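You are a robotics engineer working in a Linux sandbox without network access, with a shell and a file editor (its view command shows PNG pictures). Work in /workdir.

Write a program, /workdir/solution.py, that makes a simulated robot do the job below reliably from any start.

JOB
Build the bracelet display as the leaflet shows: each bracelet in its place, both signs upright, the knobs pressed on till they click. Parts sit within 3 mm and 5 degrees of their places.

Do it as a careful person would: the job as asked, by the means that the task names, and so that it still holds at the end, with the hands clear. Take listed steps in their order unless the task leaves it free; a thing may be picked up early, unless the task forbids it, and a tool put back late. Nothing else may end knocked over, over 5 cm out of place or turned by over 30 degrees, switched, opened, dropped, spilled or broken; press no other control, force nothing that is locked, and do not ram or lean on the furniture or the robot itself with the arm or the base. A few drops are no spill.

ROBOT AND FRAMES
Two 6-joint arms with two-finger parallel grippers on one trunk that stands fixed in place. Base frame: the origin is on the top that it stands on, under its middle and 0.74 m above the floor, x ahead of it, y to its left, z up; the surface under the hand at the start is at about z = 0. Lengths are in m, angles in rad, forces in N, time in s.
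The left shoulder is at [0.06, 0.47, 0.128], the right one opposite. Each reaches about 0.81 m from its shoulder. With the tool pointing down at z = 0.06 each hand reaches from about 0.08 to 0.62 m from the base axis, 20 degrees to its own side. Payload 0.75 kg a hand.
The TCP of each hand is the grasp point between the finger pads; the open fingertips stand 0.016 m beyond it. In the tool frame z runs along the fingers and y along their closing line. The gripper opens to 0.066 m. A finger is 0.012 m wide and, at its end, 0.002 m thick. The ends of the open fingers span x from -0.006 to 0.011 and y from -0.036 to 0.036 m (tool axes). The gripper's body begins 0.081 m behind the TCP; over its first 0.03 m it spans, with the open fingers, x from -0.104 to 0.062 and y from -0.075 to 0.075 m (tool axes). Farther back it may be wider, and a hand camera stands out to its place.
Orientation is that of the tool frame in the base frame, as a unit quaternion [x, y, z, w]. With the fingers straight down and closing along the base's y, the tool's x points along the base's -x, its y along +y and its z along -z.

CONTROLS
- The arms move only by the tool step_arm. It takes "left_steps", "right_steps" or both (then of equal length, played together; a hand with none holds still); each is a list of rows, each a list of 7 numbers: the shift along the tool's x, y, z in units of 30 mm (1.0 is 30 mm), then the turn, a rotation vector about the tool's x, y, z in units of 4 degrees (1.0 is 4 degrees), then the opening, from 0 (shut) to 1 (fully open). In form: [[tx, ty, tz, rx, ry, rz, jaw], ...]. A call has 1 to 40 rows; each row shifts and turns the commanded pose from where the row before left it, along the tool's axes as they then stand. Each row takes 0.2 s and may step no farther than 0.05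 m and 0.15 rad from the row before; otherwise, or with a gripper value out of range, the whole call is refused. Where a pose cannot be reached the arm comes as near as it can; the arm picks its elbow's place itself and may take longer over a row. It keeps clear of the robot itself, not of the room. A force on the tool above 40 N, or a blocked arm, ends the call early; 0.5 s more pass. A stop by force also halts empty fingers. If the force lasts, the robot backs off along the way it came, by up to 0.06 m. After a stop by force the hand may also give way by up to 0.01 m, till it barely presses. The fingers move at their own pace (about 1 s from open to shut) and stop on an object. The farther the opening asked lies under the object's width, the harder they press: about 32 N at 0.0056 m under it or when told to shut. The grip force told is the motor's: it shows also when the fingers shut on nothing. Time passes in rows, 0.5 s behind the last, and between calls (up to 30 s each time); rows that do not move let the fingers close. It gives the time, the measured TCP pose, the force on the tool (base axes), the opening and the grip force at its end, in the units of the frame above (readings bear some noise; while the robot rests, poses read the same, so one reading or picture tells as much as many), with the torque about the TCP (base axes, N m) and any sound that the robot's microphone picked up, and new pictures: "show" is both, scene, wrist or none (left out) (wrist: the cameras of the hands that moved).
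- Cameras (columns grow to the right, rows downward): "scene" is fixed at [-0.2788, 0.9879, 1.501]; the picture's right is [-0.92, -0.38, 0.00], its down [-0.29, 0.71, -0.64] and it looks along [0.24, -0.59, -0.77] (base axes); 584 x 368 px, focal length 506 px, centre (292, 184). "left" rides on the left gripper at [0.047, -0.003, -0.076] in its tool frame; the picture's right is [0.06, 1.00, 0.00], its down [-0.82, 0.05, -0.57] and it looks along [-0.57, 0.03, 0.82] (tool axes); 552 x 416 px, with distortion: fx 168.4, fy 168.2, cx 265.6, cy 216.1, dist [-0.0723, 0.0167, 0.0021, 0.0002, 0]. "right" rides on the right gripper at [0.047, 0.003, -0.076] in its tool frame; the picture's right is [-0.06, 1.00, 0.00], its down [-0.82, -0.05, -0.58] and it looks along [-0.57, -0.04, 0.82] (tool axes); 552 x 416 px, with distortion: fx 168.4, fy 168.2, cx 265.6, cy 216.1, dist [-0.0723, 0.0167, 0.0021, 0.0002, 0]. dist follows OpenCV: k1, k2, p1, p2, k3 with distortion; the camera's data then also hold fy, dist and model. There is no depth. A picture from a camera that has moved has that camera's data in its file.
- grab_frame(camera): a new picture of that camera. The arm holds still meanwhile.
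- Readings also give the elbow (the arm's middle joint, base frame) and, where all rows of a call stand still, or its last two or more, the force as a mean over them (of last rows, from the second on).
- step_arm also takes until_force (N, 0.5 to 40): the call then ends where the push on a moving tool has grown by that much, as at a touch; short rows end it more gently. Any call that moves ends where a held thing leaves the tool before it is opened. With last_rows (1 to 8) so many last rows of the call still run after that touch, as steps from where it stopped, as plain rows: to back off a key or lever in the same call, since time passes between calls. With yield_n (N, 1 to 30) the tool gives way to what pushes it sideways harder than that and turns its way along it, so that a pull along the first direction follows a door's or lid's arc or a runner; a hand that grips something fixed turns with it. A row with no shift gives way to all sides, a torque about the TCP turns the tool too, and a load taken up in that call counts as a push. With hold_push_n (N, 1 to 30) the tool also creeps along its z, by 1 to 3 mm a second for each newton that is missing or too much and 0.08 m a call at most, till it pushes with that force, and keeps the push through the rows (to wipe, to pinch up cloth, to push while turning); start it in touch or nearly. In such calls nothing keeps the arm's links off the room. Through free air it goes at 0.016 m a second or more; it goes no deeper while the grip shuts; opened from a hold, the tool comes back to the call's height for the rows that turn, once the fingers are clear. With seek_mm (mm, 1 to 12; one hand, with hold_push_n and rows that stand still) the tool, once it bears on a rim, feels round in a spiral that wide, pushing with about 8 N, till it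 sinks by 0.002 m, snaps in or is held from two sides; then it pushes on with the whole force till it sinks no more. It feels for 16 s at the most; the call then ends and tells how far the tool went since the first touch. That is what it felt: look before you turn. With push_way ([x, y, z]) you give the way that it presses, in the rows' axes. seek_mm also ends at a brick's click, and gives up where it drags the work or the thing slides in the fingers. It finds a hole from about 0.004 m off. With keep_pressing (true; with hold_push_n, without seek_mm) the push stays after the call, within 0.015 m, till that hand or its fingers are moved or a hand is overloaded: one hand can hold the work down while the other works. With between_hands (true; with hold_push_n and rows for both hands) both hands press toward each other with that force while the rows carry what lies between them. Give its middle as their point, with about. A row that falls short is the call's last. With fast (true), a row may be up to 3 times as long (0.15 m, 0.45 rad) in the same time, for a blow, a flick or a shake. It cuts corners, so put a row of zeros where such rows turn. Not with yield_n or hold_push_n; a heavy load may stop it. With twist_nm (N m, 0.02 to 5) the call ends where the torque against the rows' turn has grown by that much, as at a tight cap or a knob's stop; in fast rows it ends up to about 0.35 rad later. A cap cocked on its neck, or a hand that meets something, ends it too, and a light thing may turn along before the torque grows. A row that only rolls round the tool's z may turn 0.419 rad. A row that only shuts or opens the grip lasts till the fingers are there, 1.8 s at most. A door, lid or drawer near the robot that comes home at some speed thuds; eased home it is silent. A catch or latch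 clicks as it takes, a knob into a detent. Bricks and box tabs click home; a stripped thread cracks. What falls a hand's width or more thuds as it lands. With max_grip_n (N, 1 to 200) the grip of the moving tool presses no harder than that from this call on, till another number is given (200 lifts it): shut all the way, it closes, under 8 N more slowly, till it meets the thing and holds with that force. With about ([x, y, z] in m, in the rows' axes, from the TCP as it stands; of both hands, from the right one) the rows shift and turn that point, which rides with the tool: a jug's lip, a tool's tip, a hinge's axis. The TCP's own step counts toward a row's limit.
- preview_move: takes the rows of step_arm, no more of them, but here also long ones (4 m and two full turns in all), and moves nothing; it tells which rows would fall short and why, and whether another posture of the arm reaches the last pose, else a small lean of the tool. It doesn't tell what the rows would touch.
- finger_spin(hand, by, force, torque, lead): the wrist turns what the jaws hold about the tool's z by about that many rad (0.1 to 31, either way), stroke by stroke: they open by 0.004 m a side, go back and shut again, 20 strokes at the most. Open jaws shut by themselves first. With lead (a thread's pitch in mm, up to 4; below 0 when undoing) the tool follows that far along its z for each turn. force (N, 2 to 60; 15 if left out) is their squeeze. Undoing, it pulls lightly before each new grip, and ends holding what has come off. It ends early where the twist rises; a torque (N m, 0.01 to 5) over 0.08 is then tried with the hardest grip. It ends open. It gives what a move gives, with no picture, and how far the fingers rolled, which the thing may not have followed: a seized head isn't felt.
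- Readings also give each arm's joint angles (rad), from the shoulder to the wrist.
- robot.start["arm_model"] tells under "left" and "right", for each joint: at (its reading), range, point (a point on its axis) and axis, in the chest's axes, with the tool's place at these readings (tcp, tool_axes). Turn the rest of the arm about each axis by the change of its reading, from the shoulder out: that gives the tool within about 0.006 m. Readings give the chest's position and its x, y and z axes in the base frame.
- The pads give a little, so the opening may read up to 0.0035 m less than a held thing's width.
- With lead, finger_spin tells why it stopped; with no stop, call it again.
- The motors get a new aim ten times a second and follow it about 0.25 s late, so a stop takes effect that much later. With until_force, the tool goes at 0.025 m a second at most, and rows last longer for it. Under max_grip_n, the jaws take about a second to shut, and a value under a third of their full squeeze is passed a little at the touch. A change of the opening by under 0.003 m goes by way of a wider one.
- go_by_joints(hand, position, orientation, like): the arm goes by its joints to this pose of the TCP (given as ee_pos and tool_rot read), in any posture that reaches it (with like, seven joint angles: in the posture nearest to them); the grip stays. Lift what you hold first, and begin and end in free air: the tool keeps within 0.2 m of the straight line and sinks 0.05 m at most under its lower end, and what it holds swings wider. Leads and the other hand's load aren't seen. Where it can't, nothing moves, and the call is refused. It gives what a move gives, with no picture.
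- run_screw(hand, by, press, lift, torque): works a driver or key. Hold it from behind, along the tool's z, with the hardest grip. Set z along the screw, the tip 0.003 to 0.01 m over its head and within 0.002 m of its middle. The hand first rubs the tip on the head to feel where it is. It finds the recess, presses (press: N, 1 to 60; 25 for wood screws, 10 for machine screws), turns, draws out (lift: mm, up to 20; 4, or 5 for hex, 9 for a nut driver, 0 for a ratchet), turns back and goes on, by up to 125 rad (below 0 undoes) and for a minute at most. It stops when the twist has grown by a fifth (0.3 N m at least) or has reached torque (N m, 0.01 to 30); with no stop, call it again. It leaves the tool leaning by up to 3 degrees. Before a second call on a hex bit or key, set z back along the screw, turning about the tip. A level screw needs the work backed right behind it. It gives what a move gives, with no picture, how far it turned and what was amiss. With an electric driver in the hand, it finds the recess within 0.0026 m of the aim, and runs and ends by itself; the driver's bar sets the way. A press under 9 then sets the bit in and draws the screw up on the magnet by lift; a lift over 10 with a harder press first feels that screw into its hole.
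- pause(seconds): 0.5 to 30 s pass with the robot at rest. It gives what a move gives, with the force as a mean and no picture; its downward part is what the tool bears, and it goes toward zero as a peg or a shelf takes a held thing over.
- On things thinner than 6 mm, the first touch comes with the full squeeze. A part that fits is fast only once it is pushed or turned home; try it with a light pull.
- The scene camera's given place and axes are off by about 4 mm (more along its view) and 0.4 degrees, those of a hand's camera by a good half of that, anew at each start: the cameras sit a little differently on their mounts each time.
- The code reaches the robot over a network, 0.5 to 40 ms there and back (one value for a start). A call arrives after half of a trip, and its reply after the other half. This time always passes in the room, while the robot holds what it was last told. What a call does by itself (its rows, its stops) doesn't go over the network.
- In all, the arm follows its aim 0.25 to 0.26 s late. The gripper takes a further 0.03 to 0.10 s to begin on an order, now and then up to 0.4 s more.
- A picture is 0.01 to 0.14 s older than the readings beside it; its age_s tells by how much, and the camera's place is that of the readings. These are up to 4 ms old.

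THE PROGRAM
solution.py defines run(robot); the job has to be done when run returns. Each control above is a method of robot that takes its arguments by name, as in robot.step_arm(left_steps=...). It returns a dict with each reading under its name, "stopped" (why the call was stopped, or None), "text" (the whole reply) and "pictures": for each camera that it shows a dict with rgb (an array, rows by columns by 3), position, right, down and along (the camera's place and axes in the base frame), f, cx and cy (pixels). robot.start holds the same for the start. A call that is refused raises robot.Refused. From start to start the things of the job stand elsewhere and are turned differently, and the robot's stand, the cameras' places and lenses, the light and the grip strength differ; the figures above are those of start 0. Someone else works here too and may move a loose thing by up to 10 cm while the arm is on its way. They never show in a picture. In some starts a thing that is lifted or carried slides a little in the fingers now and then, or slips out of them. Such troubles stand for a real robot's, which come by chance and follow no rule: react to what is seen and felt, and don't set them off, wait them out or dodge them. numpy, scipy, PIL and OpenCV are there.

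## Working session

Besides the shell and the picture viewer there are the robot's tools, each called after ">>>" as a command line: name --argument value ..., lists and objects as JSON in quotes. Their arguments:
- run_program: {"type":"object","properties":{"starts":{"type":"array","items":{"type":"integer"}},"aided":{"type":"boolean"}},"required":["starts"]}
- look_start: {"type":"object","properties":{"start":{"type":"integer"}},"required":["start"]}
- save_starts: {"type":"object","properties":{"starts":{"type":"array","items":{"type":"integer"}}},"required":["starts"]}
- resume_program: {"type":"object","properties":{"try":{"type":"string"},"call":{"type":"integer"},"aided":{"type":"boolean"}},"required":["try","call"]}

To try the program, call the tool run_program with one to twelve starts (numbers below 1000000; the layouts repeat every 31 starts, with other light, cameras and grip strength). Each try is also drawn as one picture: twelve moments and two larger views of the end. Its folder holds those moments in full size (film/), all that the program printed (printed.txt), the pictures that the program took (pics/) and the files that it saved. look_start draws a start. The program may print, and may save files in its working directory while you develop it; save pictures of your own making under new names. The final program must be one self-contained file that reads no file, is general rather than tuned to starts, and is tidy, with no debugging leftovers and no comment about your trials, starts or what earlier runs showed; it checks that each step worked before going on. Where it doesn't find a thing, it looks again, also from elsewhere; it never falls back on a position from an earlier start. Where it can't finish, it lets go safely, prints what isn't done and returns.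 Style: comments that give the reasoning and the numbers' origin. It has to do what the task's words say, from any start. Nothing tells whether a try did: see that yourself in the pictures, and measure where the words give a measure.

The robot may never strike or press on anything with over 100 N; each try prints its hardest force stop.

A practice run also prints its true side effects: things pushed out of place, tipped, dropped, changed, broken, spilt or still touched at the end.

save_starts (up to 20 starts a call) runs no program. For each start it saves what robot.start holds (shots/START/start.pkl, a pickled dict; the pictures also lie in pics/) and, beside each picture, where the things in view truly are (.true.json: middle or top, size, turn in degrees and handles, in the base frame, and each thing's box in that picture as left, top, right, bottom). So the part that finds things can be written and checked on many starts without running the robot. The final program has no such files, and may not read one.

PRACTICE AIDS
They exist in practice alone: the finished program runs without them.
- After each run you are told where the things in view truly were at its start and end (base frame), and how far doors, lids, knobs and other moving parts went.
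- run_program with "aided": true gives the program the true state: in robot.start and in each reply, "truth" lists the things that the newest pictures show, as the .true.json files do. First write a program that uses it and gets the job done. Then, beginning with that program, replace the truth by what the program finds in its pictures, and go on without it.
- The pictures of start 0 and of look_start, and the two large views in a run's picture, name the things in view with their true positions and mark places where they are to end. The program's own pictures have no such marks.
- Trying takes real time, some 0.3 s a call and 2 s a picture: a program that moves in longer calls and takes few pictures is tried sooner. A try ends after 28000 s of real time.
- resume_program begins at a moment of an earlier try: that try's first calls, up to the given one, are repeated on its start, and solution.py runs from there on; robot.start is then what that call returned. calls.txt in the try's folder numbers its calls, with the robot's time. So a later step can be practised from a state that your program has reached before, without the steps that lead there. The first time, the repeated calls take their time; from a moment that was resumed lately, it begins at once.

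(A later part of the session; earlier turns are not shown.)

```bash
cd /workdir && cat src/25_parts.py
```

```text
# ------------------------------------------------------------------ the parts (mm; measured in pictures)

WALNUT = Paint([(-1.7, -0.55), (0.07, 0.45), (-0.08, 0.4)])
BEECH = Paint([(-0.9, -0.1), (0.12, 0.35), (0.25, 0.6)])
BRASS = Paint([(-1.3, -0.2), (0.12, 0.3), (0.65, 1.5)], fringe=1.0)      # at its rim it mirrors what is behind it
BLACK = Paint([(-3, -1.0), (-0.15, 0.1), (-0.3, 0.1)])
CREAM = Paint([(-0.8, 0.4), (0.0, 0.15), (0.02, 0.25)])
TABLE = Paint([(-0.5, 0.5), (-0.06, 0.06), (-0.12, 0.1)])
CORDS = {"purple": Paint([(-1.8, -0.5), (0.12, 0.4), (-0.8, -0.33)]), "teal": Paint([(-1.8, -0.6), (-1.1, -0.35), (-0.7, -0.2)]),
         "pink": Paint([(-1.3, -0.2), (0.45, 0.9), (-0.12, 0.06)]), "yellow": Paint([(-1.5, -0.4), (0.05, 0.2), (0.6, 1.5)]),
         "grey": Paint([(-1.2, -0.6), (-0.09, 0), (-0.2, -0.03)], rough=True),
         "white": Paint([(-0.4, 0.1), (-0.06, 0.02), (-0.1, 0.02)], rough=True)}


def rectangle(length, width, band=0, middle=0):
    """A stencil's area: a rectangle, or a band round it."""
    def area(x, y):
        beyond = np.maximum(np.abs(x - middle) - length / 2, np.abs(y) - width / 2)
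        return (beyond > 0) & (beyond < band) if band else beyond < 0
    return area


def annuli(*bounds):
    return lambda x, y: np.any([(np.hypot(x, y) >= inner) & (np.hypot(x, y) < outer) for inner, outer in bounds], axis=0)


class Solid:
    """A block or a round post to keep clear of, as it stands in its thing's axes."""

    def __init__(self, low, high, length=0, width=0, radius=0, x=0, y=0, lean=0):
        self.pose = turn(1, lean) @ shift(x * MM, y * MM, (low + high) / 2 * MM)
        self.half, self.radius = np.array([length, width, high - low]) / 2 * MM, radius * MM
        ends = (low - high) / 2, (high - low) / 2
        self.hull = apply(self.pose, lathe([(radius, z) for z in ends], 12) if radius else
                          box((-length / 2, length / 2), (-width / 2, width / 2), ends))

    def distance(self, pose, points):
        beyond = np.abs(apply(inverse(pose @ self.pose), points)) - self.half
        x, y, z = beyond[..., 0], beyond[..., 1], beyond[..., 2]
        side = np.hypot(np.maximum(x, 0), np.maximum(y, 0)) + np.minimum(np.maximum(x, y), 0) - self.radius
        return np.hypot(np.maximum(side, 0), np.maximum(z, 0)) + np.minimum(np.maximum(side, z), 0)

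    def balls(self):
        """Balls (x, y, z, radius) that fill it, well enough."""
        half = self.half + [self.radius, self.radius, 0]
        radius = max(half.min(), 6 * MM)
        axes = [np.linspace(-reach, reach, int(np.ceil(1.3 * reach / radius)) + 1) for reach in np.maximum(half - radius, 0)]
        centres = apply(self.pose, np.array(list(itertools.product(*axes))))
        return np.c_[centres, np.full(len(centres), radius)]


# Spreads for Fit: a thing that is where it should be; one that lies flat somewhere near; one that may lie anyhow.
SNUG = [1.5 * MM, 1.5 * MM, 0.5 * MM, 0.003, 0.003, 0.02]
LEVEL = [10 * MM, 10 * MM, 0.7 * MM, 0.004, 0.004, 0.15]
LOOSE = [10 * MM] * 3 + [0.15] * 3


def plainest(fits):
    """Of fits with more and more freedom, a freer one counts only if it explains clearly more of the outline."""
    for rank, fit in enumerate(fits):
        fit.support -= 0.07 * rank
    return max(fits, key=lambda fit: fit.support)


class Thing:
    """Something on the table. Its origin is the middle of its underside; its pose is None while it is not known."""

    yaws = [0.0]
    spreads = [LEVEL]
    enough = 0.5       # the least support with which it counts as seen

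    def __init__(self, name):
        self.name, self.pose, self.mounted = name, None, False
        self.last_seen = None      # where to begin looking for it

    def hull(self):
        return [solid.hull for solid in self.solids]

    def patterns(self):
        """What to search for: stencils, and the yaws at which they are tried."""
        return [(self.stencils, self.yaws)]

    def guesses(self, pose):
        """The ways it may lie where the stencils have found it."""
        return [pose]

    def measure(self, views, pose, others, reach, spreads=None):
        """The pose within the reach (m) that fits the pictures best, and its support."""
        distance = min(np.linalg.norm(view.pose[:3, 3] - pose[:3, 3]) for view in views)
        reach = min(16, reach * views[0].focal[0] / distance)
        axes = flat(*pose[:2, 3], heading(pose), pose[2, 3])
        fit = plainest([Fit(self, pose, views, spread, reach, axes, others) for spread in spreads or self.spreads])
        return fit.pose, fit.support * min(1, fit.shown / 15)

    def recognise(self, views, place, others):
        """Of the ways in which it may lie at this place, the one that fits the pictures best: its pose and support."""
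        return max((self.measure(views, guess, others, 12 * MM) for guess in self.guesses(place)), key=lambda fit: fit[1])

    def lose(self):
        if self.pose is not None:
            self.pose, self.last_seen = None, self.pose[:3, 3] * [1, 1, 0]


class Base(Thing):
    """x points to its back; the price slot is at its front."""

    PEGS = [shift(14 * MM, side * 62 * MM, 22 * MM) for side in (1, -1)]      # left and right, as seen from the front
    paint = WALNUT
    faces = [([rounded_box((-60, 60), (-115, 115), (1, 21.2), 3.2)], WALNUT)] + [
        ([apply(peg, lathe([(6, -1), (6, 20), (3.9, 22)], 16))], BEECH) for peg in PEGS]
    stencils, yaws = [(15, rectangle(112, 222), rectangle(130, 240, 20))], np.arange(0, 180, 6) * DEG
    solids = [Solid(0, 22, 120, 230), Solid(0, 31, 14, 59, x=-44.5)] + [Solid(0, 44, radius=6, x=14, y=y) for y in (62, -62)]

    def guesses(self, pose):
        return [pose, pose @ turn(2, np.pi)]


class Leaflet(Thing):
    """The tent card, which leans back. Its origin lies under its dark print of the display from above."""

    LEAN = 26 * DEG
    paint = WALNUT
    faces = [([apply(turn(1, LEAN), box((0, 0.1), (-65.5, 65.5), (13, 81)))], WALNUT)]
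    stencils = [(z, rectangle(6, 125, middle=0.49 * z), lambda x, y, z=z: (np.abs(x - 0.49 * z) < 4) & (np.abs(np.abs(y) - 80) < 10))
                for z in (18, 30, 67)] + [(z, lambda x, y: x > np.inf, rectangle(6, 125, middle=0.49 * z)) for z in (3, 82)]
    yaws = np.arange(-30, 31, 6) * DEG
    solids = [Solid(0, 297, 60, 420, x=30, y=103, lean=LEAN), Solid(0, 150, 100, 420, x=143, y=103)]


class Holder(Thing):
    """The stand in which the two signs come, 30 mm to either side of its middle."""

    SLOTS = {"header sign": shift(0, 30 * MM, 10 * MM), "price sign": shift(0, -30 * MM, 10 * MM)}
    paint = Paint([(-1.3, -0.4), (0.08, 0.3), (0.05, 0.4)])
    faces = [([box((-42, 42), (-45, 45), (0, 7))], paint), ([box((-35, 35), (28.5, 31.5), (10, 60))], BLACK)]
    stencils, yaws = [(7, rectangle(78, 84), rectangle(92, 98, 15))], np.arange(0, 180, 10) * DEG
    solids = [Solid(0, 19, 84, 90)]

    def guesses(self, pose):
        return [pose @ turn(2, k * np.pi / 2) for k in range(4)]


YAWS = np.arange(24) * 15 * DEG


class Grip:
    """A way to hold a part (mm and degrees), at each of the YAWS and leans: the height of the fingertips, the width between
    them, and how far they open.

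    within: how far the hand's yaw may be from the given one, or its opposite. lean: the best, and the scale.
    aside: off the part's middle, along the closing line. beyond: past its middle, the way the fingers point.
    back: the open fingers go down and up this far behind.
    """

    def __init__(self, height, width, opening, yaw=0, within=90, lean=(0, 35), leans=range(-36, 49, 12), aside=0, beyond=0, back=0):
        self.height, self.width, self.opening, self.back = height * MM, width * MM, opening * MM, back * MM
        self.leans, self.pinch = np.array(leans), width < 5      # what is that thin swivels between the pads
        tips = flat(0, 0, YAWS[:, None], self.height) @ shift(np.sign(leans) * beyond * MM, aside * MM)
        self.grasps, self.approaches = (tips @ shift(-behind) @ turn(1, np.pi - self.leans * DEG) @ shift(*-TIP)
                                        for behind in (0, self.back))
        askew = np.abs(wrap(2 * (YAWS[:, None] - yaw * DEG))) / 2 / DEG
        self.dislike = np.where(askew < within + 1, ((self.leans - lean[0]) / lean[1]) ** 2, np.inf)


# On the table the hand can lean from -39 degrees (its housing) to 51 (its camera): just a quarter turn. These are its leans to
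# the axis of a fallen part: two for standing it up, two for laying it down if it is on its head, the rest for carrying it as it is.
TIPPING = [-39, 51, -129, 141, -65, 65, -90, 90, -165, 165]


class Part(Thing):
    """A thing that is to be mounted. place: its pose in the base's axes. depth: how far it goes down into or over what takes it."""

    seated_spreads = [SNUG, LOOSE]
    turns = range(24)      # by which steps of 15 degrees it may be turned in its place
    share = 0.7            # of the task's allowance, which it may use up at first
    home = 6.5 * MM        # at this height over its seat it is past the last edge at which it may catch
    astray = 4 * MM        # how far beside its way in it may come to rest
    slots = None           # if it can't stand on the table: where on the base it may be set down on its way
    falls = []             # if it can be stood up again: its poses over the origin when it is on its side, and on its head

    def __init__(self, name, place, depth):
        super().__init__(name)
        self.place, self.depth = place, depth * MM
        self.taken_from, self.times_fitted = None, 0
        self.failed = []      # the grasps with which something went wrong

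    def bounds(self):
        points = apply(self.pose, np.vstack(self.hull()))
        return points.min(0), points.max(0)

    def on_base(self):
        return self.bounds()[0][2] > 15 * MM

    def fallen(self):
        return tilt(self.pose) > 60 * DEG

    def rise(self, grip):
        """How far the hand rises from the grasp: till the fingertips are 25 mm over the part, and till it is off its seat."""
        over = self.bounds()[1][2] + 25 * MM - apply(self.pose, grip.height * UP)[2]
        return max(over, self.on_base() * (self.depth + 20 * MM))

    def in_place(self, base):
        """Whether it is within the task's 3 mm and 5 degrees. After its first two fittings, the room that is left for
        the measure's error is given up bit by bit."""
        share = np.interp(self.times_fitted, [2, 5], [self.share, 1])
        off, ways = inverse(base @ self.place) @ self.pose, len(self.turns)
        askew = wrap(heading(off) * ways) / ways if ways < len(YAWS) else 0
        return np.linalg.norm(off[:3, 3]) < share * 3 * MM and np.hypot(tilt(off), askew) < share * 5 * DEG

    def measure_held(self, view, held, others, lifted):
        """Its pose in the tool's axes. One picture hardly tells its distance; but before it is lifted its height is known, and
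        afterwards it can only slide down or up between the pads, and swivel."""
        x, _, z = view.tool[2, :3]
        plumb = view.tool @ shift(*TIP) @ turn(1, np.arctan2(x, z))
        spread = [0.4 * MM, 0.3 * MM, 3 * MM, 0.01, 0.08, 0.01] if lifted else [1.5 * MM, 0.5 * MM, 0.5 * MM, 0.01, 0.02, 0.02]
        fit = Fit(self, view.tool @ held, [view], spread, 14 if lifted else 8, plumb)
        return inverse(view.tool) @ fit.pose if fit.support > 0.4 else held


class Roll(Part):
    grips = [Grip(50, 36, 58, lean=(24, 24))]      # leaning, the camera sees past it to the peg
    paint = BEECH
    faces = [([lathe([(18, 0), (18, 69), (12.3, 76)]), lathe([(4.9, 76), (4.9, 86.3)], 16),
               lathe([(3.4, 86), (3.4, 95), (1.5, 97)], 16)], BEECH)]
    stencils = [(z, annuli((0, 15)), annuli((24, 36))) for z in (10, 35, 60)]
    solids = [Solid(0, 75, radius=18), Solid(0, 97, radius=5)]
    falls, tipping = [shift(-38 * MM, 0, 18 * MM) @ turn(1, np.pi / 2)], Grip(40, 36, 60, leans=TIPPING, beyond=4)
    # In slices as high as a bracelet, since only those above a bracelet can hide it.
    HULL = [lathe([(18, z), (18, z + 18)]) for z in (0, 18, 36)] + [lathe([(18, 54), (18, 69), (12.3, 76)])] + faces[0][0][1:]

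    def __init__(self, peg):
        super().__init__("display roll", peg, 22)

    def hull(self):
        return self.HULL

    def patterns(self):
        on_side = [(18, rectangle(66, 30), rectangle(115, 50, 12))], YAWS[:12]
        return super().patterns() + [on_side] * (self.taken_from is not None)

    def guesses(self, pose):
        return [pose] + [pose @ turn(2, yaw) @ self.falls[0] for yaw in (0, np.pi) if self.taken_from is not None]


class Bracelet(Part):
    """x points to its knot."""

    # From outside, where the open fingers barely pass, and not on the knot; or, to get it out of a corner, by its cord.
    # There the inner finger's back would come down on the cord if it leant by more than 24 degrees.
    grips = [Grip(4, 62, 66, within=45, back=22),
             *(Grip(6, 8, 26, within=60, leans=range(-24, 25, 12), aside=aside) for aside in (27, -27))]
    grips[0].dislike[::2] += 2      # to the pads it has twelve corners, one at the knot; held by two of them it may turn
    turns = [0]
    stencils = [(9, annuli((24, 30)), annuli((0, 14), (40, 48)))]
    solids = [Solid(0, 18, radius=32), Solid(3, 15, radius=6, x=33)]
    HULL = hoop([(22, 0), (22, 18), (33, 18), (33, 0)], 12) + [solids[1].hull]

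    def __init__(self, colour, peg, layer, knot):
        low = 18 * layer
        super().__init__(colour + " bracelet", peg @ flat(0, 0, (180 + knot) * DEG, low * MM), 97 - low)
        self.paint, self.braid = CORDS[colour], None
        self.share = (0.45, 0.55, 0.7)[layer]      # the lower ones may yet be dragged by a millimetre when the next is set right
        self.faces = [(RING, self.paint)]

    def hull(self):
        return self.HULL

    def measure(self, views, pose, others, reach, spreads=None):
        found, clearness = fit_ring(views, pose, self.paint, others, reach)
        # On the display its knot is half hidden among others: a small turn is the measure's error, a large one a mistake.
        if pose[2, 3] > 15 * MM and not 7 * DEG < abs(heading(inverse(pose) @ found)) < 25 * DEG:
            found[:3, :3] = pose[:3, :3]
        circle = apply(found, lathe([(27, 9), (27, 15)], 60))
        shade = 0 if spreads is None else 1      # in a search it has to be told from the others; later the hand's shadow is on it
        matches = np.concatenate([view.read(self.paint.map(view, shade), pixels[view.shows(pixels, view.covered(others), circle[:, 2])])
                                  for view in views for pixels in [view.project(circle)]] + [[0]])
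        # Only its better lit half tells its colour. Shadows on the bare table are up to 0.55 clear, bracelets 0.85 or more.
        return found, np.mean(matches[matches >= np.median(matches)]) * np.clip((clearness - 0.5) / 0.35, 0, 1)

    def measure_held(self, view, held, others, lifted):
        """From so near its outline is too ragged to go by; its pattern tells how it has slid."""
        if lifted:
            slid, likeness = self.braid.follow(view, others)
            held = slid if likeness > 0.4 else held
        self.braid = Braid(view, held, others)
        return held


class Bar(Part):
    """x runs along it. It is held by the rails on its top, so that the fingers stay clear of whatever it lies on."""

    PLACE, SLOT = (flat(14 * MM, 0, np.pi / 2, z * MM) for z in (100, 110))
    grips, turns = [Grip(12, 13, 30, within=0, lean=(0, 17))], [0, 12]
    paint = WALNUT
    faces = [([box((-82.5, 82.5), y, (0, 7.7)) for y in ((-14.1, -6), (6, 14.1))] + [box((-39, 39), (-6.7, 6.7), (7, 18.7))]
              + [box(x, (-7, 7), (0, 7.7)) for x in ((-82.5, -68), (-56, 56), (68, 82.5))]
              + [piece + [x * MM, 0, 0] for x in (-62, 62) for piece in hoop([(5.5, 0), (5.5, 7.7), (9, 7.7), (9, 0)], 10)], WALNUT)]
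    stencils, yaws = [(12, rectangle(156, 22), rectangle(175, 40, 12))], np.arange(0, 180, 4) * DEG
    solids = [Solid(0, 8, 165, 28.4), Solid(0, 19, 78, 13.4)]
    spreads = [LOOSE]
    astray = 2.2 * MM      # it catches on the pins' steps, and there it has only so much play

    def __init__(self):
        super().__init__("top bar", self.PLACE, 19)

    def guesses(self, pose):
        """It may lie flat, or lean on its rest along its length or across."""
        return [pose @ shift(z=7 * MM) @ turn(0, roll * DEG) @ turn(1, pitch * DEG)
                for roll, pitch in ((0, 0), (0, 10), (0, -10), (30, 0), (-30, 0))]


class Underside(Thing):
    """The flat side of a knob, with its hole. It may be anything from dark to glaring."""

    paint = Paint([(-2, 0.6), (0, 0.3), (0.3, 1.6)])
    faces = [([lathe([(11, 0), (11, 0.1)])], paint), ([lathe([(3.6, 0), (3.6, 0.1)], 16)], Paint([(-3, -1), (0, 0.4), (0.2, 1.6)]))]


class Knob(Part):
    grips = [Grip(4, 22, 40, lean=(-24, 24))]      # at this lean the camera is straight above it
    paint, home = BRASS, 4 * MM
    faces = [([lathe([(11, 0), (11, 14), (9, 18), (6.3, 21)])], BRASS)]
    stencils = [(10, annuli((0, 9)), annuli((17, 26)))]
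    solids = [Solid(0, 21, radius=11)]
    falls = [shift(-10 * MM, 0, 11 * MM) @ turn(1, np.pi / 2), shift(z=21 * MM) @ turn(1, np.pi)]
    tipping = Grip(7, 22, 44, leans=TIPPING, beyond=3)

    def __init__(self, peg):
        super().__init__("brass knob", peg @ shift(z=88 * MM), 9)

    def hull(self):
        return self.faces[0][0]

    def guesses(self, pose):
        fallen = [turn(2, yaw) @ self.falls[0] for yaw in YAWS[::2]] + self.falls[1:]
        return [pose] + [pose @ way for way in fallen if self.taken_from is not None]

    def measure(self, views, pose, others, reach, spreads=None):
        """On its head, its dome mirrors the table and fades from sight. But then its hole shows, darker than the face by 0.85
        or more; a dome's middle is never darker by 0.3. It may lean by 22 degrees, on a facet of its dome."""
        if tilt(pose) < 120 * DEG:
            return super().measure(views, pose, others, reach, spreads)
        pose, _ = Underside(self.name).measure(views, pose, others, reach, [LEVEL, LOOSE] if len(views) > 1 else spreads)
        circles = apply(pose, lathe([(7, 0), (1.8, 0)], 12)).reshape(2, 12, 3)
        face, hole = np.mean([view.colour(sample(view.rgb, view.project(circles)))[..., 0] for view in views], (0, 2))
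        return pose, min(face - hole, 1)

    def in_place(self, base):
        """Only its click tells that it is on."""
        return self.mounted

    def measure_held(self, view, held, others, lifted):
        """Its rim fades into what is behind it, but the middle of its yellow is sure. A later slide doesn't show from above."""
        around, pose = grid([-16 * MM] * 2, [16.1 * MM] * 2, 0.5 * MM), view.tool @ held
        for _ in range(0 if lifted or self.fallen() else 3):
            yellow = view.colour(sample(view.rgb, view.project(apply(pose, 10 * MM * UP) + around)))[..., 2]
            pose = shift(*np.average(around, (0, 1), np.clip(yellow - 0.35, 1e-6, 0.3))) @ pose
        return inverse(view.tool) @ pose


class Sign(Part):
    """It stands upright, with x along its width. Both of its sides are printed. It is held by its edges, if the fingers
    open that far, or by its faces."""

    turns = [0, 12]
    home = 5.5 * MM      # a slot's rails are 9 mm high, the stops at its ends 6 mm
    enough = 0.65        # an empty slot fits up to 0.56, a sign 0.75 or more
    spreads = [[3 * MM, 3 * MM, 0.7 * MM, 0.005, 0.005, 0.05], LOOSE]
    seated_spreads = [[4 * MM, 0.7 * MM, 0.7 * MM, 0.01, 0.003, 0.01]]

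    def __init__(self, name, place, length, height, paint, slots):
        super().__init__(name, place, 9)
        self.paint, self.slots, self.slots_in_turn = paint, slots, itertools.cycle([place, *slots, None])
        self.grips = [Grip(height - 20, length, length + 12, 90, 0)] * (length < 53) + [Grip(height - 18, 3, 18, within=0)]
        self.faces = [([box((-length / 2, length / 2), (-1.5, 1.5), (0, height))], paint)]
        self.solids, self.size = [Solid(0, height, length, 3)], np.array([length, height]) * MM

    def slant(self, view, pose):
        """The angle by which its printed lines are turned in its face: along that, light and dark are least mixed."""
        angles = np.arange(-9, 9.1, 0.5) * DEG
        face = grid(7 * MM - self.size / 2, self.size / 2 - 7 * MM, 0.5 * MM)[..., [0, 2, 1]]
        pixels = view.project(np.array([apply(pose @ shift(z=self.size[1] / 2 + 3 * MM) @ turn(1, angle), face) for angle in angles]))
        if not view.shows(pixels).all() or abs(unit(apply(inverse(pose), view.pose[:3, 3]))[1]) < 0.3:
            return 0.0
        lines = np.array([sample(view.rgb, rows).mean((1, 2)) for rows in pixels])
        return angles[(np.diff(lines) ** 2).sum(1).argmax()]

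    def measure(self, views, pose, others, reach, spreads=None):
        """In a slot it stands upright, or leans on a rail by 4 to 7 degrees. And it is level, or has one corner on a stop and is
        off that way by up to 12 mm; against a dark ground only its print shows that slant."""
        slant, half = self.slant(views[0], pose) - np.arcsin(pose[2, 0]), self.size[0] / 2
        level, offs = flat(*pose[:2, 3], heading(pose), pose[2, 3] - abs(pose[2, 0]) * half), [0]
        if abs(slant) * half > 1.65 * MM:      # on a stop, its middle is 3 mm higher
            level = level @ shift(z=max(abs(slant) * half, 3 * MM)) @ turn(1, np.sign(slant) * max(abs(slant), 3 * MM / half))
            offs = np.sign(slant) * np.array([0, -4, -8]) * MM
        fits = [Thing.measure(self, views, level @ shift(off) @ turn(0, lean * DEG), others, reach, spreads) + (lean,)
                for off in offs for lean in ([0, 6, -6] if spreads is self.seated_spreads else [0])]
        return max(fits, key=lambda fit: fit[1] - 0.007 * abs(fit[2]))[:2]

    def in_place(self, base):
        """Level in its slot, it is between the stops, which leave it 1 mm of play. If it leans, its top is over 3 mm aside."""
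        off = inverse(base @ self.place) @ self.pose
        return abs(off[2, 0]) < 3 * DEG and abs(apply(off, self.size[1] * UP)[1]) < 2.7 * MM

    def measure_held(self, view, held, others, lifted):
        """Seen edge-on, a false edge would pass for a slide or a turn. A real slide is felt in the slot."""
        return held if lifted else super().measure_held(view, held, others, lifted)


def parts_in_order():
    """The leaflet's steps 2 to 8. Its knots point to the front, turned by so many degrees to the right."""
    left, right = Base.PEGS
    return [Roll(left), Roll(right),
            Bracelet("purple", left, 0, 25), Bracelet("teal", right, 0, -25),
            Bracelet("pink", left, 1, 0), Bracelet("yellow", right, 1, 0),
            Bracelet("white", left, 2, -25), Bracelet("grey", right, 2, 25),
            Bar(), Knob(left), Knob(right),
            Sign("price sign", flat(-44.5 * MM, 0, np.pi / 2, 22 * MM), 50, 40, CREAM, [Bar.SLOT]),
            Sign("header sign", Bar.SLOT, 70, 50, BLACK, [])]
```

```bash
cd /workdir && cat src/60_eyes.py
```

```text
# ------------------------------------------------------------------ finding the things

class Eyes:
    """Looks with the hand cameras, and keeps the world up to date."""

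    SURVEY = [(0.34, 0), (0.16, -12), (0.47, 12)]    # x and lean of the hand: together they show the arm's half of the table
    ASIDE = [0, 0.07, -0.07]                         # each further survey is made from elsewhere
    # Bearing, lean and spin for calibrating: they differ in every joint, and are mirrored for the left arm. The last four are spares.
    POSTURES = [(0, 10, 70), (-30, 45, -140), (30, 45, -70), (70, 45, -70), (0, -10, 0), (30, 45, 140), (-70, 45, 70),
                (-30, 25, 0), (0, 45, 0), (45, 20, 0), (0, 25, -70)]

    def __init__(self, robot):
        self.robot = robot
        self.arms = [Arm(robot, "right"), Arm(robot, "left")]
        self.world, self.calibration = World(self.arms), Calibration(self.arms)
        self.base, self.leaflet, self.holder, self.parts = Base("base"), Leaflet("leaflet"), Holder("sign holder"), parts_in_order()
        self.world.things = [self.base, self.leaflet, self.holder] + self.parts

    def travel(self, arm, pose):
        """Through free air to the pose."""
        joints, room = arm.solve(pose)
        if room < -0.05:
            raise Interrupted("a pose is out of reach")
        arm.parked = False
        arm.anchor()
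        arm.follow(self.world.route(arm, joints), still=1)

    def clear_way(self, arm=None):
        """Every other arm goes aside, and is high enough there to be clear of all that stands on the table."""
        for other in self.arms:
            if other is not arm and not other.parked:
                self.travel(other, hand_pose([0.26, 0.45 * np.sign(other.shoulder[1]), 0.26]))
                other.parked = True

    def look_from(self, arm, pose):
        """A list with the picture from this pose; an empty one if the arm can't get there."""
        if pose is None:
            return []
        try:
            self.clear_way(arm)
            self.travel(arm, pose)
        except Interrupted:
            return []
        return [arm.look()]

    @staticmethod
    def bearing(arm, point):
        return np.arctan2(*(point - arm.shoulder)[1::-1])

    def vantage(self, arm, point, bearings, lean, spins, lowest=0.115):
        """The best pose near this one from which the camera looks at the point; angles in degrees, and the bearing counts from
        the shoulder's. The fingertips stay above the lowest height: that of the tallest loose part, wherever that may be."""
        off, bearing, spin, farther = (a.ravel() for a in np.meshgrid([0, 10, -10, 20, -20], bearings, spins, np.arange(0, 0.1, 0.03)))
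        distance = 0.1 + farther + max(lowest - point[2], 0.04)
        # The camera sits 76 mm behind the TCP, and 47 mm aside.
        poses = (flat(*point[:2], bearing * DEG + self.bearing(arm, point), point[2]) @ turn(1, np.pi - (lean + off) * DEG)
                 @ turn(2, spin * DEG) @ shift(-40 * MM, 0, 76 * MM - distance))
        costs = (self.world.cost(arm, poses, arm.opening, [arm.part])
                 + np.abs(off) / 20 + np.abs(bearing - bearing[0]) / 100 + np.abs(spin - spin[0]) / 200 + 10 * farther)
        costs[apply(poses, TIP)[:, 2] < lowest] = np.inf
        return poses[costs.argmin()] if costs.min() < 4 else None

    def survey(self, arm, aside):
        """Pictures of the arm's half of the table, from 0.24 m up."""
        y = (-0.29 if arm.side == "right" else 0.16) + aside
        for x, lean in self.SURVEY:
            yield from self.look_from(arm, hand_pose([x, y, 0.24], 0, lean * DEG))

    def find(self, thing, views, low=WORK_AREA[0], high=WORK_AREA[1]):
        """Search the pictures for a thing on the table."""
        others = [other for other in self.world.known(thing) if not (thing is self.base and other.mounted or
                                                                     thing is self.holder and isinstance(other, Sign))]
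        levels = [0] + [22 * MM] * (isinstance(thing, Part) and thing.taken_from is not None)      # it may have fallen on the base
        places = [place for level in levels if views for stencils, yaws in thing.patterns()
                  for place in search(views, thing.paint, stencils, yaws, low, high, others, level=level)
                  if not level or self.base.solids[0].distance(self.base.pose, place[1][:3, 3] - 10 * MM * UP) < 0]
        found = []
        for score, place in places:
            near = [view for view in views if view.shows(view.project(apply(place, lathe([(15, 10)], 6)))).any()]
            near = sorted(near, key=lambda view: np.linalg.norm(view.pose[:3, 3] - place[:3, 3]))[:3]
            taken = any(solid.distance(other.pose, place[:3, 3] + 5 * MM * UP) < 0 for other in others for solid in other.solids)
            if near and not taken and score > max(0.3, 0.7 * max(score for score, _ in places)):
                pose, support = thing.recognise(near, place, others)
                found += [(support + 0.3 * score, pose)] * int(support > thing.enough)
        if found:
            self.locate(thing, max(found, key=lambda item: item[0])[1])
        return bool(found)

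    def locate(self, thing, pose):
        """Note the thing's pose, and that of the parts which stand on it."""
        thing.pose = pose
        for part in self.parts:
            if thing is self.base and part.mounted:
                part.pose = pose @ part.place
            elif thing is self.holder and isinstance(part, Sign) and not part.mounted:
                part.pose = pose @ Holder.SLOTS[part.name]

    def look_around(self, thing, arm, lowest=0.115):
        """Look for the thing round the spot where it was last seen; it is moved by 10 cm at most, or has fallen there."""
        spot, views = thing.last_seen, []
        for bearing, lean in ((0, 10), (60, 25), (-60, 25)):
            new = self.look_from(arm, self.vantage(arm, spot, bearing, lean, [0, 45, -45], lowest))
            views += new
            if new and len(views) > 1 and self.find(thing, views, spot[:2] - 0.15, spot[:2] + 0.15):
                return True
        return False

    def look_for(self, thing):
        """Look for a thing that isn't where it was: round that spot with either arm, then all over the table."""
        if thing.last_seen is not None:
            for arm in sorted(self.arms, key=lambda arm: np.linalg.norm(arm.shoulder - thing.last_seen)):
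                if self.look_around(thing, arm):
                    return True
        return any(self.find(thing, [view for arm in self.arms for view in self.survey(arm, aside)]) for aside in self.ASIDE[::-1])

    def calibrate(self, arm, view):
        """Use this picture of the base to calibrate the arm."""
        def best(guesses):
            return max((Fit(self.base, guess, [view], [0.03] * 3 + [0.1] * 3, 16) for guess in guesses), key=lambda fit: fit.support)

        fit = None if self.base.pose is None else best([self.base.pose])
        if fit is None or fit.support < 0.7:
            fit = best([guess for _, place in search([view], WALNUT, Base.stencils, Base.yaws, *WORK_AREA, count=2)
                        for guess in self.base.guesses(place)])
        if fit.support < 0.7 or fit.shown < 80:
            return False
        # An arm that isn't calibrated yet sees the base up to 4 cm off; beyond that it has been moved.
        allowed = 0.02 if self.calibration.pictures(arm) else 0.045
        if self.base.pose is None or np.linalg.norm((fit.pose - self.base.pose)[:2, 3]) > allowed:
            self.calibration.places.append(np.r_[fit.pose[:2, 3], heading(fit.pose)])
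        self.calibration.see_base(view, fit)
        self.base.pose = self.calibration.base()
        return True

    def begin(self):
        """Calibrate both arms, and find the things."""
        views = []
        for arm in self.arms:
            self.calibration.see_fingers(View(self.robot.start["pictures"][arm.side], arm))
        for arm in self.arms:
            for aside in self.ASIDE:
                for view in self.survey(arm, aside):
                    views.append(view)
                    if not self.calibration.pictures(arm):
                        self.calibrate(arm, view)
                if self.base.pose is not None:
                    break
            else:
                raise Interrupted("the base is not to be found")
            if self.leaflet.pose is None:
                self.find(self.leaflet, [view.update() for view in views])
            for bearing, lean, spin in self.POSTURES:
                if self.calibration.pictures(arm) < 8:
                    pose = self.vantage(arm, self.base.pose[:3, 3] + 0.02 * UP, arm.sign[0] * bearing, lean, [arm.sign[0] * spin], 0.14)
                    for view in self.look_from(arm, pose):
                        self.calibrate(arm, view)
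            if self.calibration.pictures(arm) < 3:
                raise Interrupted(f"the {arm.side} hand's camera doesn't get to see the base")
        views = [view.update() for view in views]
        for thing in sorted(self.world.things[1:], key=lambda thing: isinstance(thing, (Bracelet, Knob))):      # the large ones first
            if not isinstance(thing, Sign):
                self.find(thing, views)
        self.world.carve(views)
```

```bash
cd /workdir && cat src/70_job.py
```

```text
# ------------------------------------------------------------------ the job

class Job(Eyes):
    """Mounts one part after the other."""

    ATTEMPTS = 24      # a knob that has dropped and lies askew may take a dozen looks and carries

    def see_base(self, views):
        """Measure the base anew, with the rolls and the bar on it: it may have been shifted, and the calibration is a millimetre or
        two out in some postures. The last picture sets its pose; the cameras of the others are put right by it."""
        others = self.world.known(self.base)
        riders = [part for part in self.parts if part.mounted and isinstance(part, (Roll, Bar))]
        level = flat(*self.base.pose[:2, 3], heading(self.base.pose))
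        spread = [5 * MM, 5 * MM, 2 * MM, 0.005, 0.005, 0.02]
        fits = [(view, Fit(self.base, level, [view], spread, 18, others=others, riders=riders)) for view in views]
        fits = [(view, fit.pose) for view, fit in fits if fit.support > 0.6 and fit.shown > 40]
        if fits:
            self.locate(self.base, fits[-1][1])
        for view, pose in fits:
            view.pose, view.covers = self.base.pose @ inverse(pose) @ view.pose, {}
        return bool(fits)

    def chase_base(self, arm):
        """Look round for the base, which isn't where it was; from high enough to be clear of the display, wherever that is."""
        self.base.last_seen = self.base.pose[:3, 3]
        return self.look_around(self.base, arm, 0.22)

    def seated(self, part):
        return np.linalg.norm((self.base.pose @ part.place - part.pose)[:3, 3]) < 15 * MM

    def see_part(self, part, views, reach, spreads, enough=None):
        """Measure a part that isn't held. Gives the step from where it was thought to be."""
        pose, support = part.measure(views, part.pose, self.world.known(part), reach, spreads)
        # From afar a knob looks much the same however it lies, and so does the bar, flat or rolled; a wrong way fits under 0.9.
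        if support < 0.9 and isinstance(part, (Knob, Bar)) and spreads is part.spreads:
            place = flat(*apply(pose, 10 * MM * UP)[:2], heading(pose), 22 * MM * part.on_base())
            pose, support = max((pose, support), part.recognise(views, place, self.world.known(part)), key=lambda fit: fit[1])
        if support < (enough or part.enough):
            part.lose()
            raise Interrupted("it isn't where it was")
        change, part.pose = difference(pose, part.pose), pose
        return change

    def see_held(self, move, lifted=True):
        """Check that the part is still in the fingers, and measure how it sits there."""
        arm, part = move.arm, move.arm.part
        if not self.holds(move):
            raise Interrupted("it isn't in the fingers")
        view = arm.look()
        arm.held = part.measure_held(view, arm.held, self.world.known(part), lifted)
        part.pose = view.tool @ arm.held
        return view

    @staticmethod
    def holds(move):
        """The pads give by up to 3.5 mm; shut on nothing, the opening reads under 0.5 mm."""
        return move.arm.part is not None and abs(move.arm.opening - move.grip.width) < 5 * MM and move.arm.opening > 0.7 * MM

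    def examine(self, part, move):
        """Measure the part from two sides. False if it lies otherwise than the move was planned for."""
        arm, grip, point, seated = move.arm, move.grip, part.pose[:3, 3], self.seated(part)
        hover = shift(z=part.rise(grip)) @ part.pose @ move.approach
        if isinstance(part, Sign):      # its height and tilt show only in its face
            facing = wrap(heading(part.pose) - self.bearing(arm, point) + np.array([0.5, -0.5]) * np.pi) / DEG
            poses = [self.vantage(arm, point + 0.02 * UP, sorted(facing, key=abs), 40, [0, 45, -45, 90, -90]), hover]
        elif not isinstance(part, Bracelet):
            sides = hover @ shift(0, np.array([-60, 60, -35, 35]) * MM, -30 * MM)
            costs = self.world.cost(arm, sides, grip.opening) + [0, 0, 1, 1]
            poses = [sides[costs.argmin()] if costs.min() < np.inf else None, hover]
        elif seated:      # the roll hides its far half
            poses = [self.vantage(arm, point, side * np.array([70, 45, 20]), 20, side * np.array([70, 115, 25]), 0.14)
                     for side in (1, -1)]
        else:             # straight from above its knot shows best, and an error in the camera's height does no harm
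            poses = [self.vantage(arm, point, 0, 0, [0, 45, -45, 90, -90])]
        views = [view for pose in poses for view in self.look_from(arm, pose)] or self.look_from(arm, hover)
        if len(views) < (2 if seated and isinstance(part, Sign) else 1):
            raise Interrupted("no clear view of it")
        if seated and not self.see_base(views) and self.chase_base(arm):
            part.pose = self.base.pose @ part.place
            return False
        change = self.see_part(part, views, 6 * MM if seated else 12 * MM, part.seated_spreads if seated else part.spreads)
        part.mounted = seated and part.in_place(self.base.pose)
        return np.linalg.norm(change[:3]) < 15 * MM and np.linalg.norm(change[3:]) < 12 * DEG

    def take(self, part, move):
        """Go down round the part, and shut the fingers on it."""
        arm, grip, pose = move.arm, move.grip, part.pose
        rise = part.rise(grip)
        self.travel(arm, shift(z=rise) @ pose @ move.approach)
        arm.settle(shift(z=rise - 18 * MM) @ pose @ move.approach)
        # A last look tells whether things have stayed put; the grasp goes by the better measure from before.
        view = arm.look()
        if part.on_base():
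            pose = inverse(self.base.pose) @ pose
            self.see_base([view])
            pose = self.base.pose @ pose
        else:      # across the view, postures differ by up to 4.5 mm in where they show a thing
            change = self.see_part(part, [view], 10 * MM, [SNUG], 0.3)
            if np.linalg.norm(np.cross(change[:3], unit(pose[:3, 3] - view.pose[:3, 3]))) > 5.5 * MM:
                raise Interrupted("it has been moved")
        part.pose = part.taken_from = pose
        for stop in (move.approach, move.grasp) if grip.back else (move.grasp,):
            arm.follow(arm.line(pose @ stop, 6 * MM))
            if (arm.tool() - pose @ stop)[2, 3] > 5 * MM or np.linalg.norm(arm.settle(pose @ stop)) > 5 * MM:
                raise Interrupted("the fingers are held up")
        held = inverse(arm.tool()) @ pose
        held[1, 3] -= apply(held @ move.grasp, TIP)[1]      # the fingers centre it
        arm.grip(0)
        arm.part, arm.held = part, held
        self.see_held(move, lifted=False)

    def lower(self, arm, goal, height, step=5 * MM):
        """Take the held part to this height over the goal."""
        arm.follow(arm.line(shift(z=height) @ goal @ inverse(arm.held), step))

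    def steady(self, arm, goal, height):
        arm.settle(shift(z=height) @ goal @ inverse(arm.held), arm.held[:3, 3])

    @staticmethod
    def height(arm, goal):
        return (arm.tool() @ arm.held - goal)[2, 3]

    def feel_down(self, arm, goal):
        """Lower the part 5 mm at a time, so that it never presses hard, however it has slid in the fingers. Where it stays
        behind, lift it off, as friction would hold it, and try beside that spot, in a sunflower's spiral, and a little turned."""
        part = arm.part
        while (height := self.height(arm, goal)) > part.home:
            for k in range(16):
                x, y = part.astray * np.sqrt(k / 15) * np.array([np.cos(2.4 * k), np.sin(2.4 * k)])
                heights = height + np.array([3, 3, -1, -5] if k else [-5]) * MM
                arm.follow(arm.solve(goal @ flat(x, y, np.sin(1.7 * k) * DEG, heights) @ inverse(arm.held))[0])
                if self.height(arm, goal) < max(height - 2.5 * MM, part.home):
                    break
            else:
                return False
        return True

    def insert(self, move):
        """Lower the held part into its place; False if it doesn't go home."""
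        slid = move.final and move.grip.pinch
        arm, part, goal = move.arm, move.arm.part, self.base.pose @ move.goal @ shift(-2.5 * MM * slid)
        self.steady(arm, goal, part.depth + 4 * MM)
        if isinstance(part, Bracelet):
            self.lower(arm, goal, 14 * MM, 6 * MM)
            if self.height(arm, goal) > 22 * MM:      # it has caught on the roll
                return False
            self.centre(move)
            return True
        home = self.feel_down(arm, goal)
        if isinstance(part, Knob):
            return self.click(arm, goal)
        if slid:
            self.slide(move, shift(z=max(self.height(arm, goal) - 2.5 * MM, 1.5 * MM)) @ goal, goal[:3, 0])
        elif home:
            self.lower(arm, goal, 0)
        return home or isinstance(part, Sign)      # a slot can't be missed: that sign has slid down in the fingers, and is in

    @staticmethod
    def slide(move, pose, way):
        """Slide a sign from this pose along its slot, off the stop behind it and up against the other. Let go there, it drops in.

        A pinched sign swivels where a corner meets a stop, so that can't be felt. That is why it is always aimed 2.5 mm over
        one stop and then slid; the swivel takes its foot 3 mm farther.
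        """
        arm = move.arm
        tool = shift(*(7 if move.grip.pinch else 4) * MM * way[:2]) @ pose @ inverse(arm.held)
        arm.follow(arm.line(tool, 2 * MM), still=1)
        if move.grip.pinch:      # in dropping it may come to lean on a rail: a second pinch sets it upright
            arm.grip(8 * MM)
            arm.settle(tool)
            arm.grip(0)

    def centre(self, move):
        """Bring a bracelet round its roll to just over its place. If it touched, it would drag those below along; and it
        may hang up to 6 mm lower than it seems."""
        self.see_held(move)
        self.steady(move.arm, self.base.pose @ move.goal, 6.5 * MM)

    @staticmethod
    def click(arm, goal):
        """Press the knob harder and harder until it is heard to snap on; that takes about 10 N."""
        for force in (0, 4, 8, 12, 16, 20):
            arm.press(goal @ inverse(arm.held), force)
            if any("snap" in sound or "click" in sound for sound in arm.heard):
                arm.part.mounted = True
                arm.press(arm.tool(), 0)
                return True
        return False

    def release(self, move, goal):
        """Let go of the part, which is now at the goal, and rise clear of it."""
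        arm, part = move.arm, move.arm.part
        tool = arm.tool()
        arm.part, part.pose = None, goal
        arm.grip(move.grip.opening)
        back = tool @ inverse(move.grasp) @ move.approach
        if move.grip.back:
            arm.follow(arm.line(shift(z=5 * MM) @ back, 6 * MM))
        arm.follow(arm.line(shift(z=part.rise(move.grip)) @ back, 10 * MM))

    def set_down(self, move, goal):
        """Put the held part down on the table, or back where it was."""
        arm = move.arm
        clear = 20 * MM + (goal[2, 3] > 5 * MM) * arm.part.depth
        self.travel(arm, shift(z=clear) @ goal @ inverse(arm.held))
        self.see_held(move)
        self.steady(arm, goal, clear - 10 * MM)
        self.lower(arm, goal, 0)
        self.release(move, goal)

    def deliver(self, move):
        """Carry the held part to its place and fit it, with the base and the part in one picture."""
        arm, part = move.arm, move.arm.part
        searched = False
        for _ in range(4):
            self.travel(arm, shift(z=part.depth + 20 * MM) @ self.base.pose @ move.goal @ inverse(arm.held))
            if self.see_base([self.see_held(move)]) or searched:
                arm.heard.clear()
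                if self.insert(move):
                    return self.release(move, self.base.pose @ move.goal)
                self.lower(arm, self.base.pose @ move.goal, part.depth + 20 * MM)
                if isinstance(part, Knob):      # it may have tilted in the fingers, which its round outline wouldn't show
                    break
            else:
                searched = self.chase_base(arm)
        raise Interrupted("it doesn't go into its place")

    def carry(self, part, move):
        """Take the held part to the move's goal. If it is only to be set right, a bracelet stays round its roll, and a sign
        that slants stays in its slot."""
        arm, nearly = move.arm, move.final and self.seated(part)
        off = difference(part.pose, self.base.pose @ part.place)
        if nearly and isinstance(part, Bracelet) and np.linalg.norm(off[3:]) < 20 * DEG:
            self.lower(arm, part.pose, 10 * MM)
            self.centre(move)
            return self.release(move, self.base.pose @ move.goal)
        if nearly and isinstance(part, Sign) and abs(part.pose[2, 0]) > 3 * DEG:
            self.slide(move, part.pose, -np.sign(part.pose[2, 0]) * part.pose[:3, 0])
            return self.release(move, self.base.pose @ move.goal)
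        self.lower(arm, part.pose, part.rise(move.grip), 8 * MM)
        self.see_held(move)
        if move.fitted:
            self.deliver(move)
        else:
            self.set_down(move, move.goal)

    def recover(self, move):
        """After trouble: put back what is still held, or failing that on a free spot, and get the hand clear."""
        arm, part = move.arm, move.arm.part
        for attempt in range(6):
            try:
                if self.holds(move):
                    goal = part.taken_from
                    for spot in self.world.free_spots(part, count=attempt - 1):
                        goal = shift(*(spot - goal[:2, 3]), -apply(goal, np.vstack(part.hull()))[:, 2].min()) @ goal
                    arm.rise(30 * MM)
                    self.set_down(move, goal)
                elif arm.part is not None:
                    arm.part, part.pose = None, arm.tool() @ arm.held
                    place = self.base.pose @ part.place
                    if np.linalg.norm((part.pose - place)[:2, 3]) < 15 * MM:      # it may have dropped into its place
                        part.pose = place
                    else:
                        part.lose()
                arm.grip(max(move.grip.opening, arm.opening))
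                return arm.rise(max(0.14 - apply(arm.tool(), TIP)[2], 30 * MM))
            except Interrupted as trouble:
                print(f"  and then: {trouble}")
        raise Interrupted(f"the {arm.side} hand doesn't get clear")

    def seek(self, part):
        """Find a part that is not known or has been lost. A sign is too thin to be searched for, but it can only stand in a
        slot: once it has been handled, those of the display are tried in turn with that of the holder."""
        handled = part.taken_from is not None
        if isinstance(part, Sign) and handled and (slot := next(part.slots_in_turn)) is not None:
            part.pose = self.base.pose @ slot
        elif not self.look_for(self.holder if isinstance(part, Sign) else part):
            if not handled:
                raise Interrupted(f"the {part.name} is not to be found")
            part.pose = self.base.pose @ part.place      # it isn't on the table, so it may have dropped into its place

    def mount(self, part):
        """Go on until the part is seen in its place; after any trouble, begin again from how things lie then."""
        for _ in range(self.ATTEMPTS):
            if part.pose is None:
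                self.seek(part)
            if part.fallen() and not part.falls:
                raise Interrupted(f"the {part.name} has fallen over")
            move = plan(self.world, part, self.base.pose)
            if move.cost == np.inf:
                print(f"{part.name}: no grasp is in reach and clear")
                part.lose()
                continue
            try:
                self.clear_way(move.arm)
                move.arm.grip(move.grip.opening)
                if self.examine(part, move) and not part.mounted:
                    self.take(part, move)
                    self.carry(part, move)
                    if move.final and not part.mounted:
                        part.times_fitted += 1
                        self.examine(part, move)
            except Interrupted as trouble:
                print(f"{part.name}: {trouble}")
                if part.pose is not None:
                    part.failed.append(((move.arm, move.grip), move.index))
                self.recover(move)
            if part.mounted:
                return
        raise Interrupted(f"the {part.name} won't go into its place")

    def finish(self):
        """Park the hands. What one of them still holds is first lowered till it rests on something, and let go."""
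        for arm in self.arms:
            if arm.part is not None:
                arm.part.pose = arm.tool() @ arm.held
                with contextlib.suppress(Interrupted):      # a stop by force is as good as arriving
                    arm.follow(arm.line(shift(z=-arm.part.bounds()[0][2]) @ arm.tool(), 8 * MM), until_force=15)
                arm.grip(FULL_OPENING)
                arm.part = None
                arm.rise(0.1)
        self.clear_way()

    def share_out(self):
        """Of two parts that are alike, the one farther left goes to the place farther left."""
        for a, b in itertools.combinations(self.parts, 2):
            if a.name == b.name and a.pose is not None and b.pose is not None:
                if (a.pose[1, 3] > b.pose[1, 3]) != ((self.base.pose @ a.place)[1, 3] > (self.base.pose @ b.place)[1, 3]):
                    a.pose, b.pose = b.pose, a.pose


def run(robot):
    job = Job(robot)
    try:
        job.begin()
        job.share_out()
        for part in job.parts:
            job.mount(part)
    except Interrupted as trouble:
        print(f"Giving up: {trouble}.")
    try:
        job.finish()
    except Interrupted as trouble:
        print(f"The hands could not be parked: {trouble}.")
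    missing = [part.name for part in job.parts if not part.mounted]
    print("Not done: " + ", ".join(missing) if missing else "The display is built.")
```

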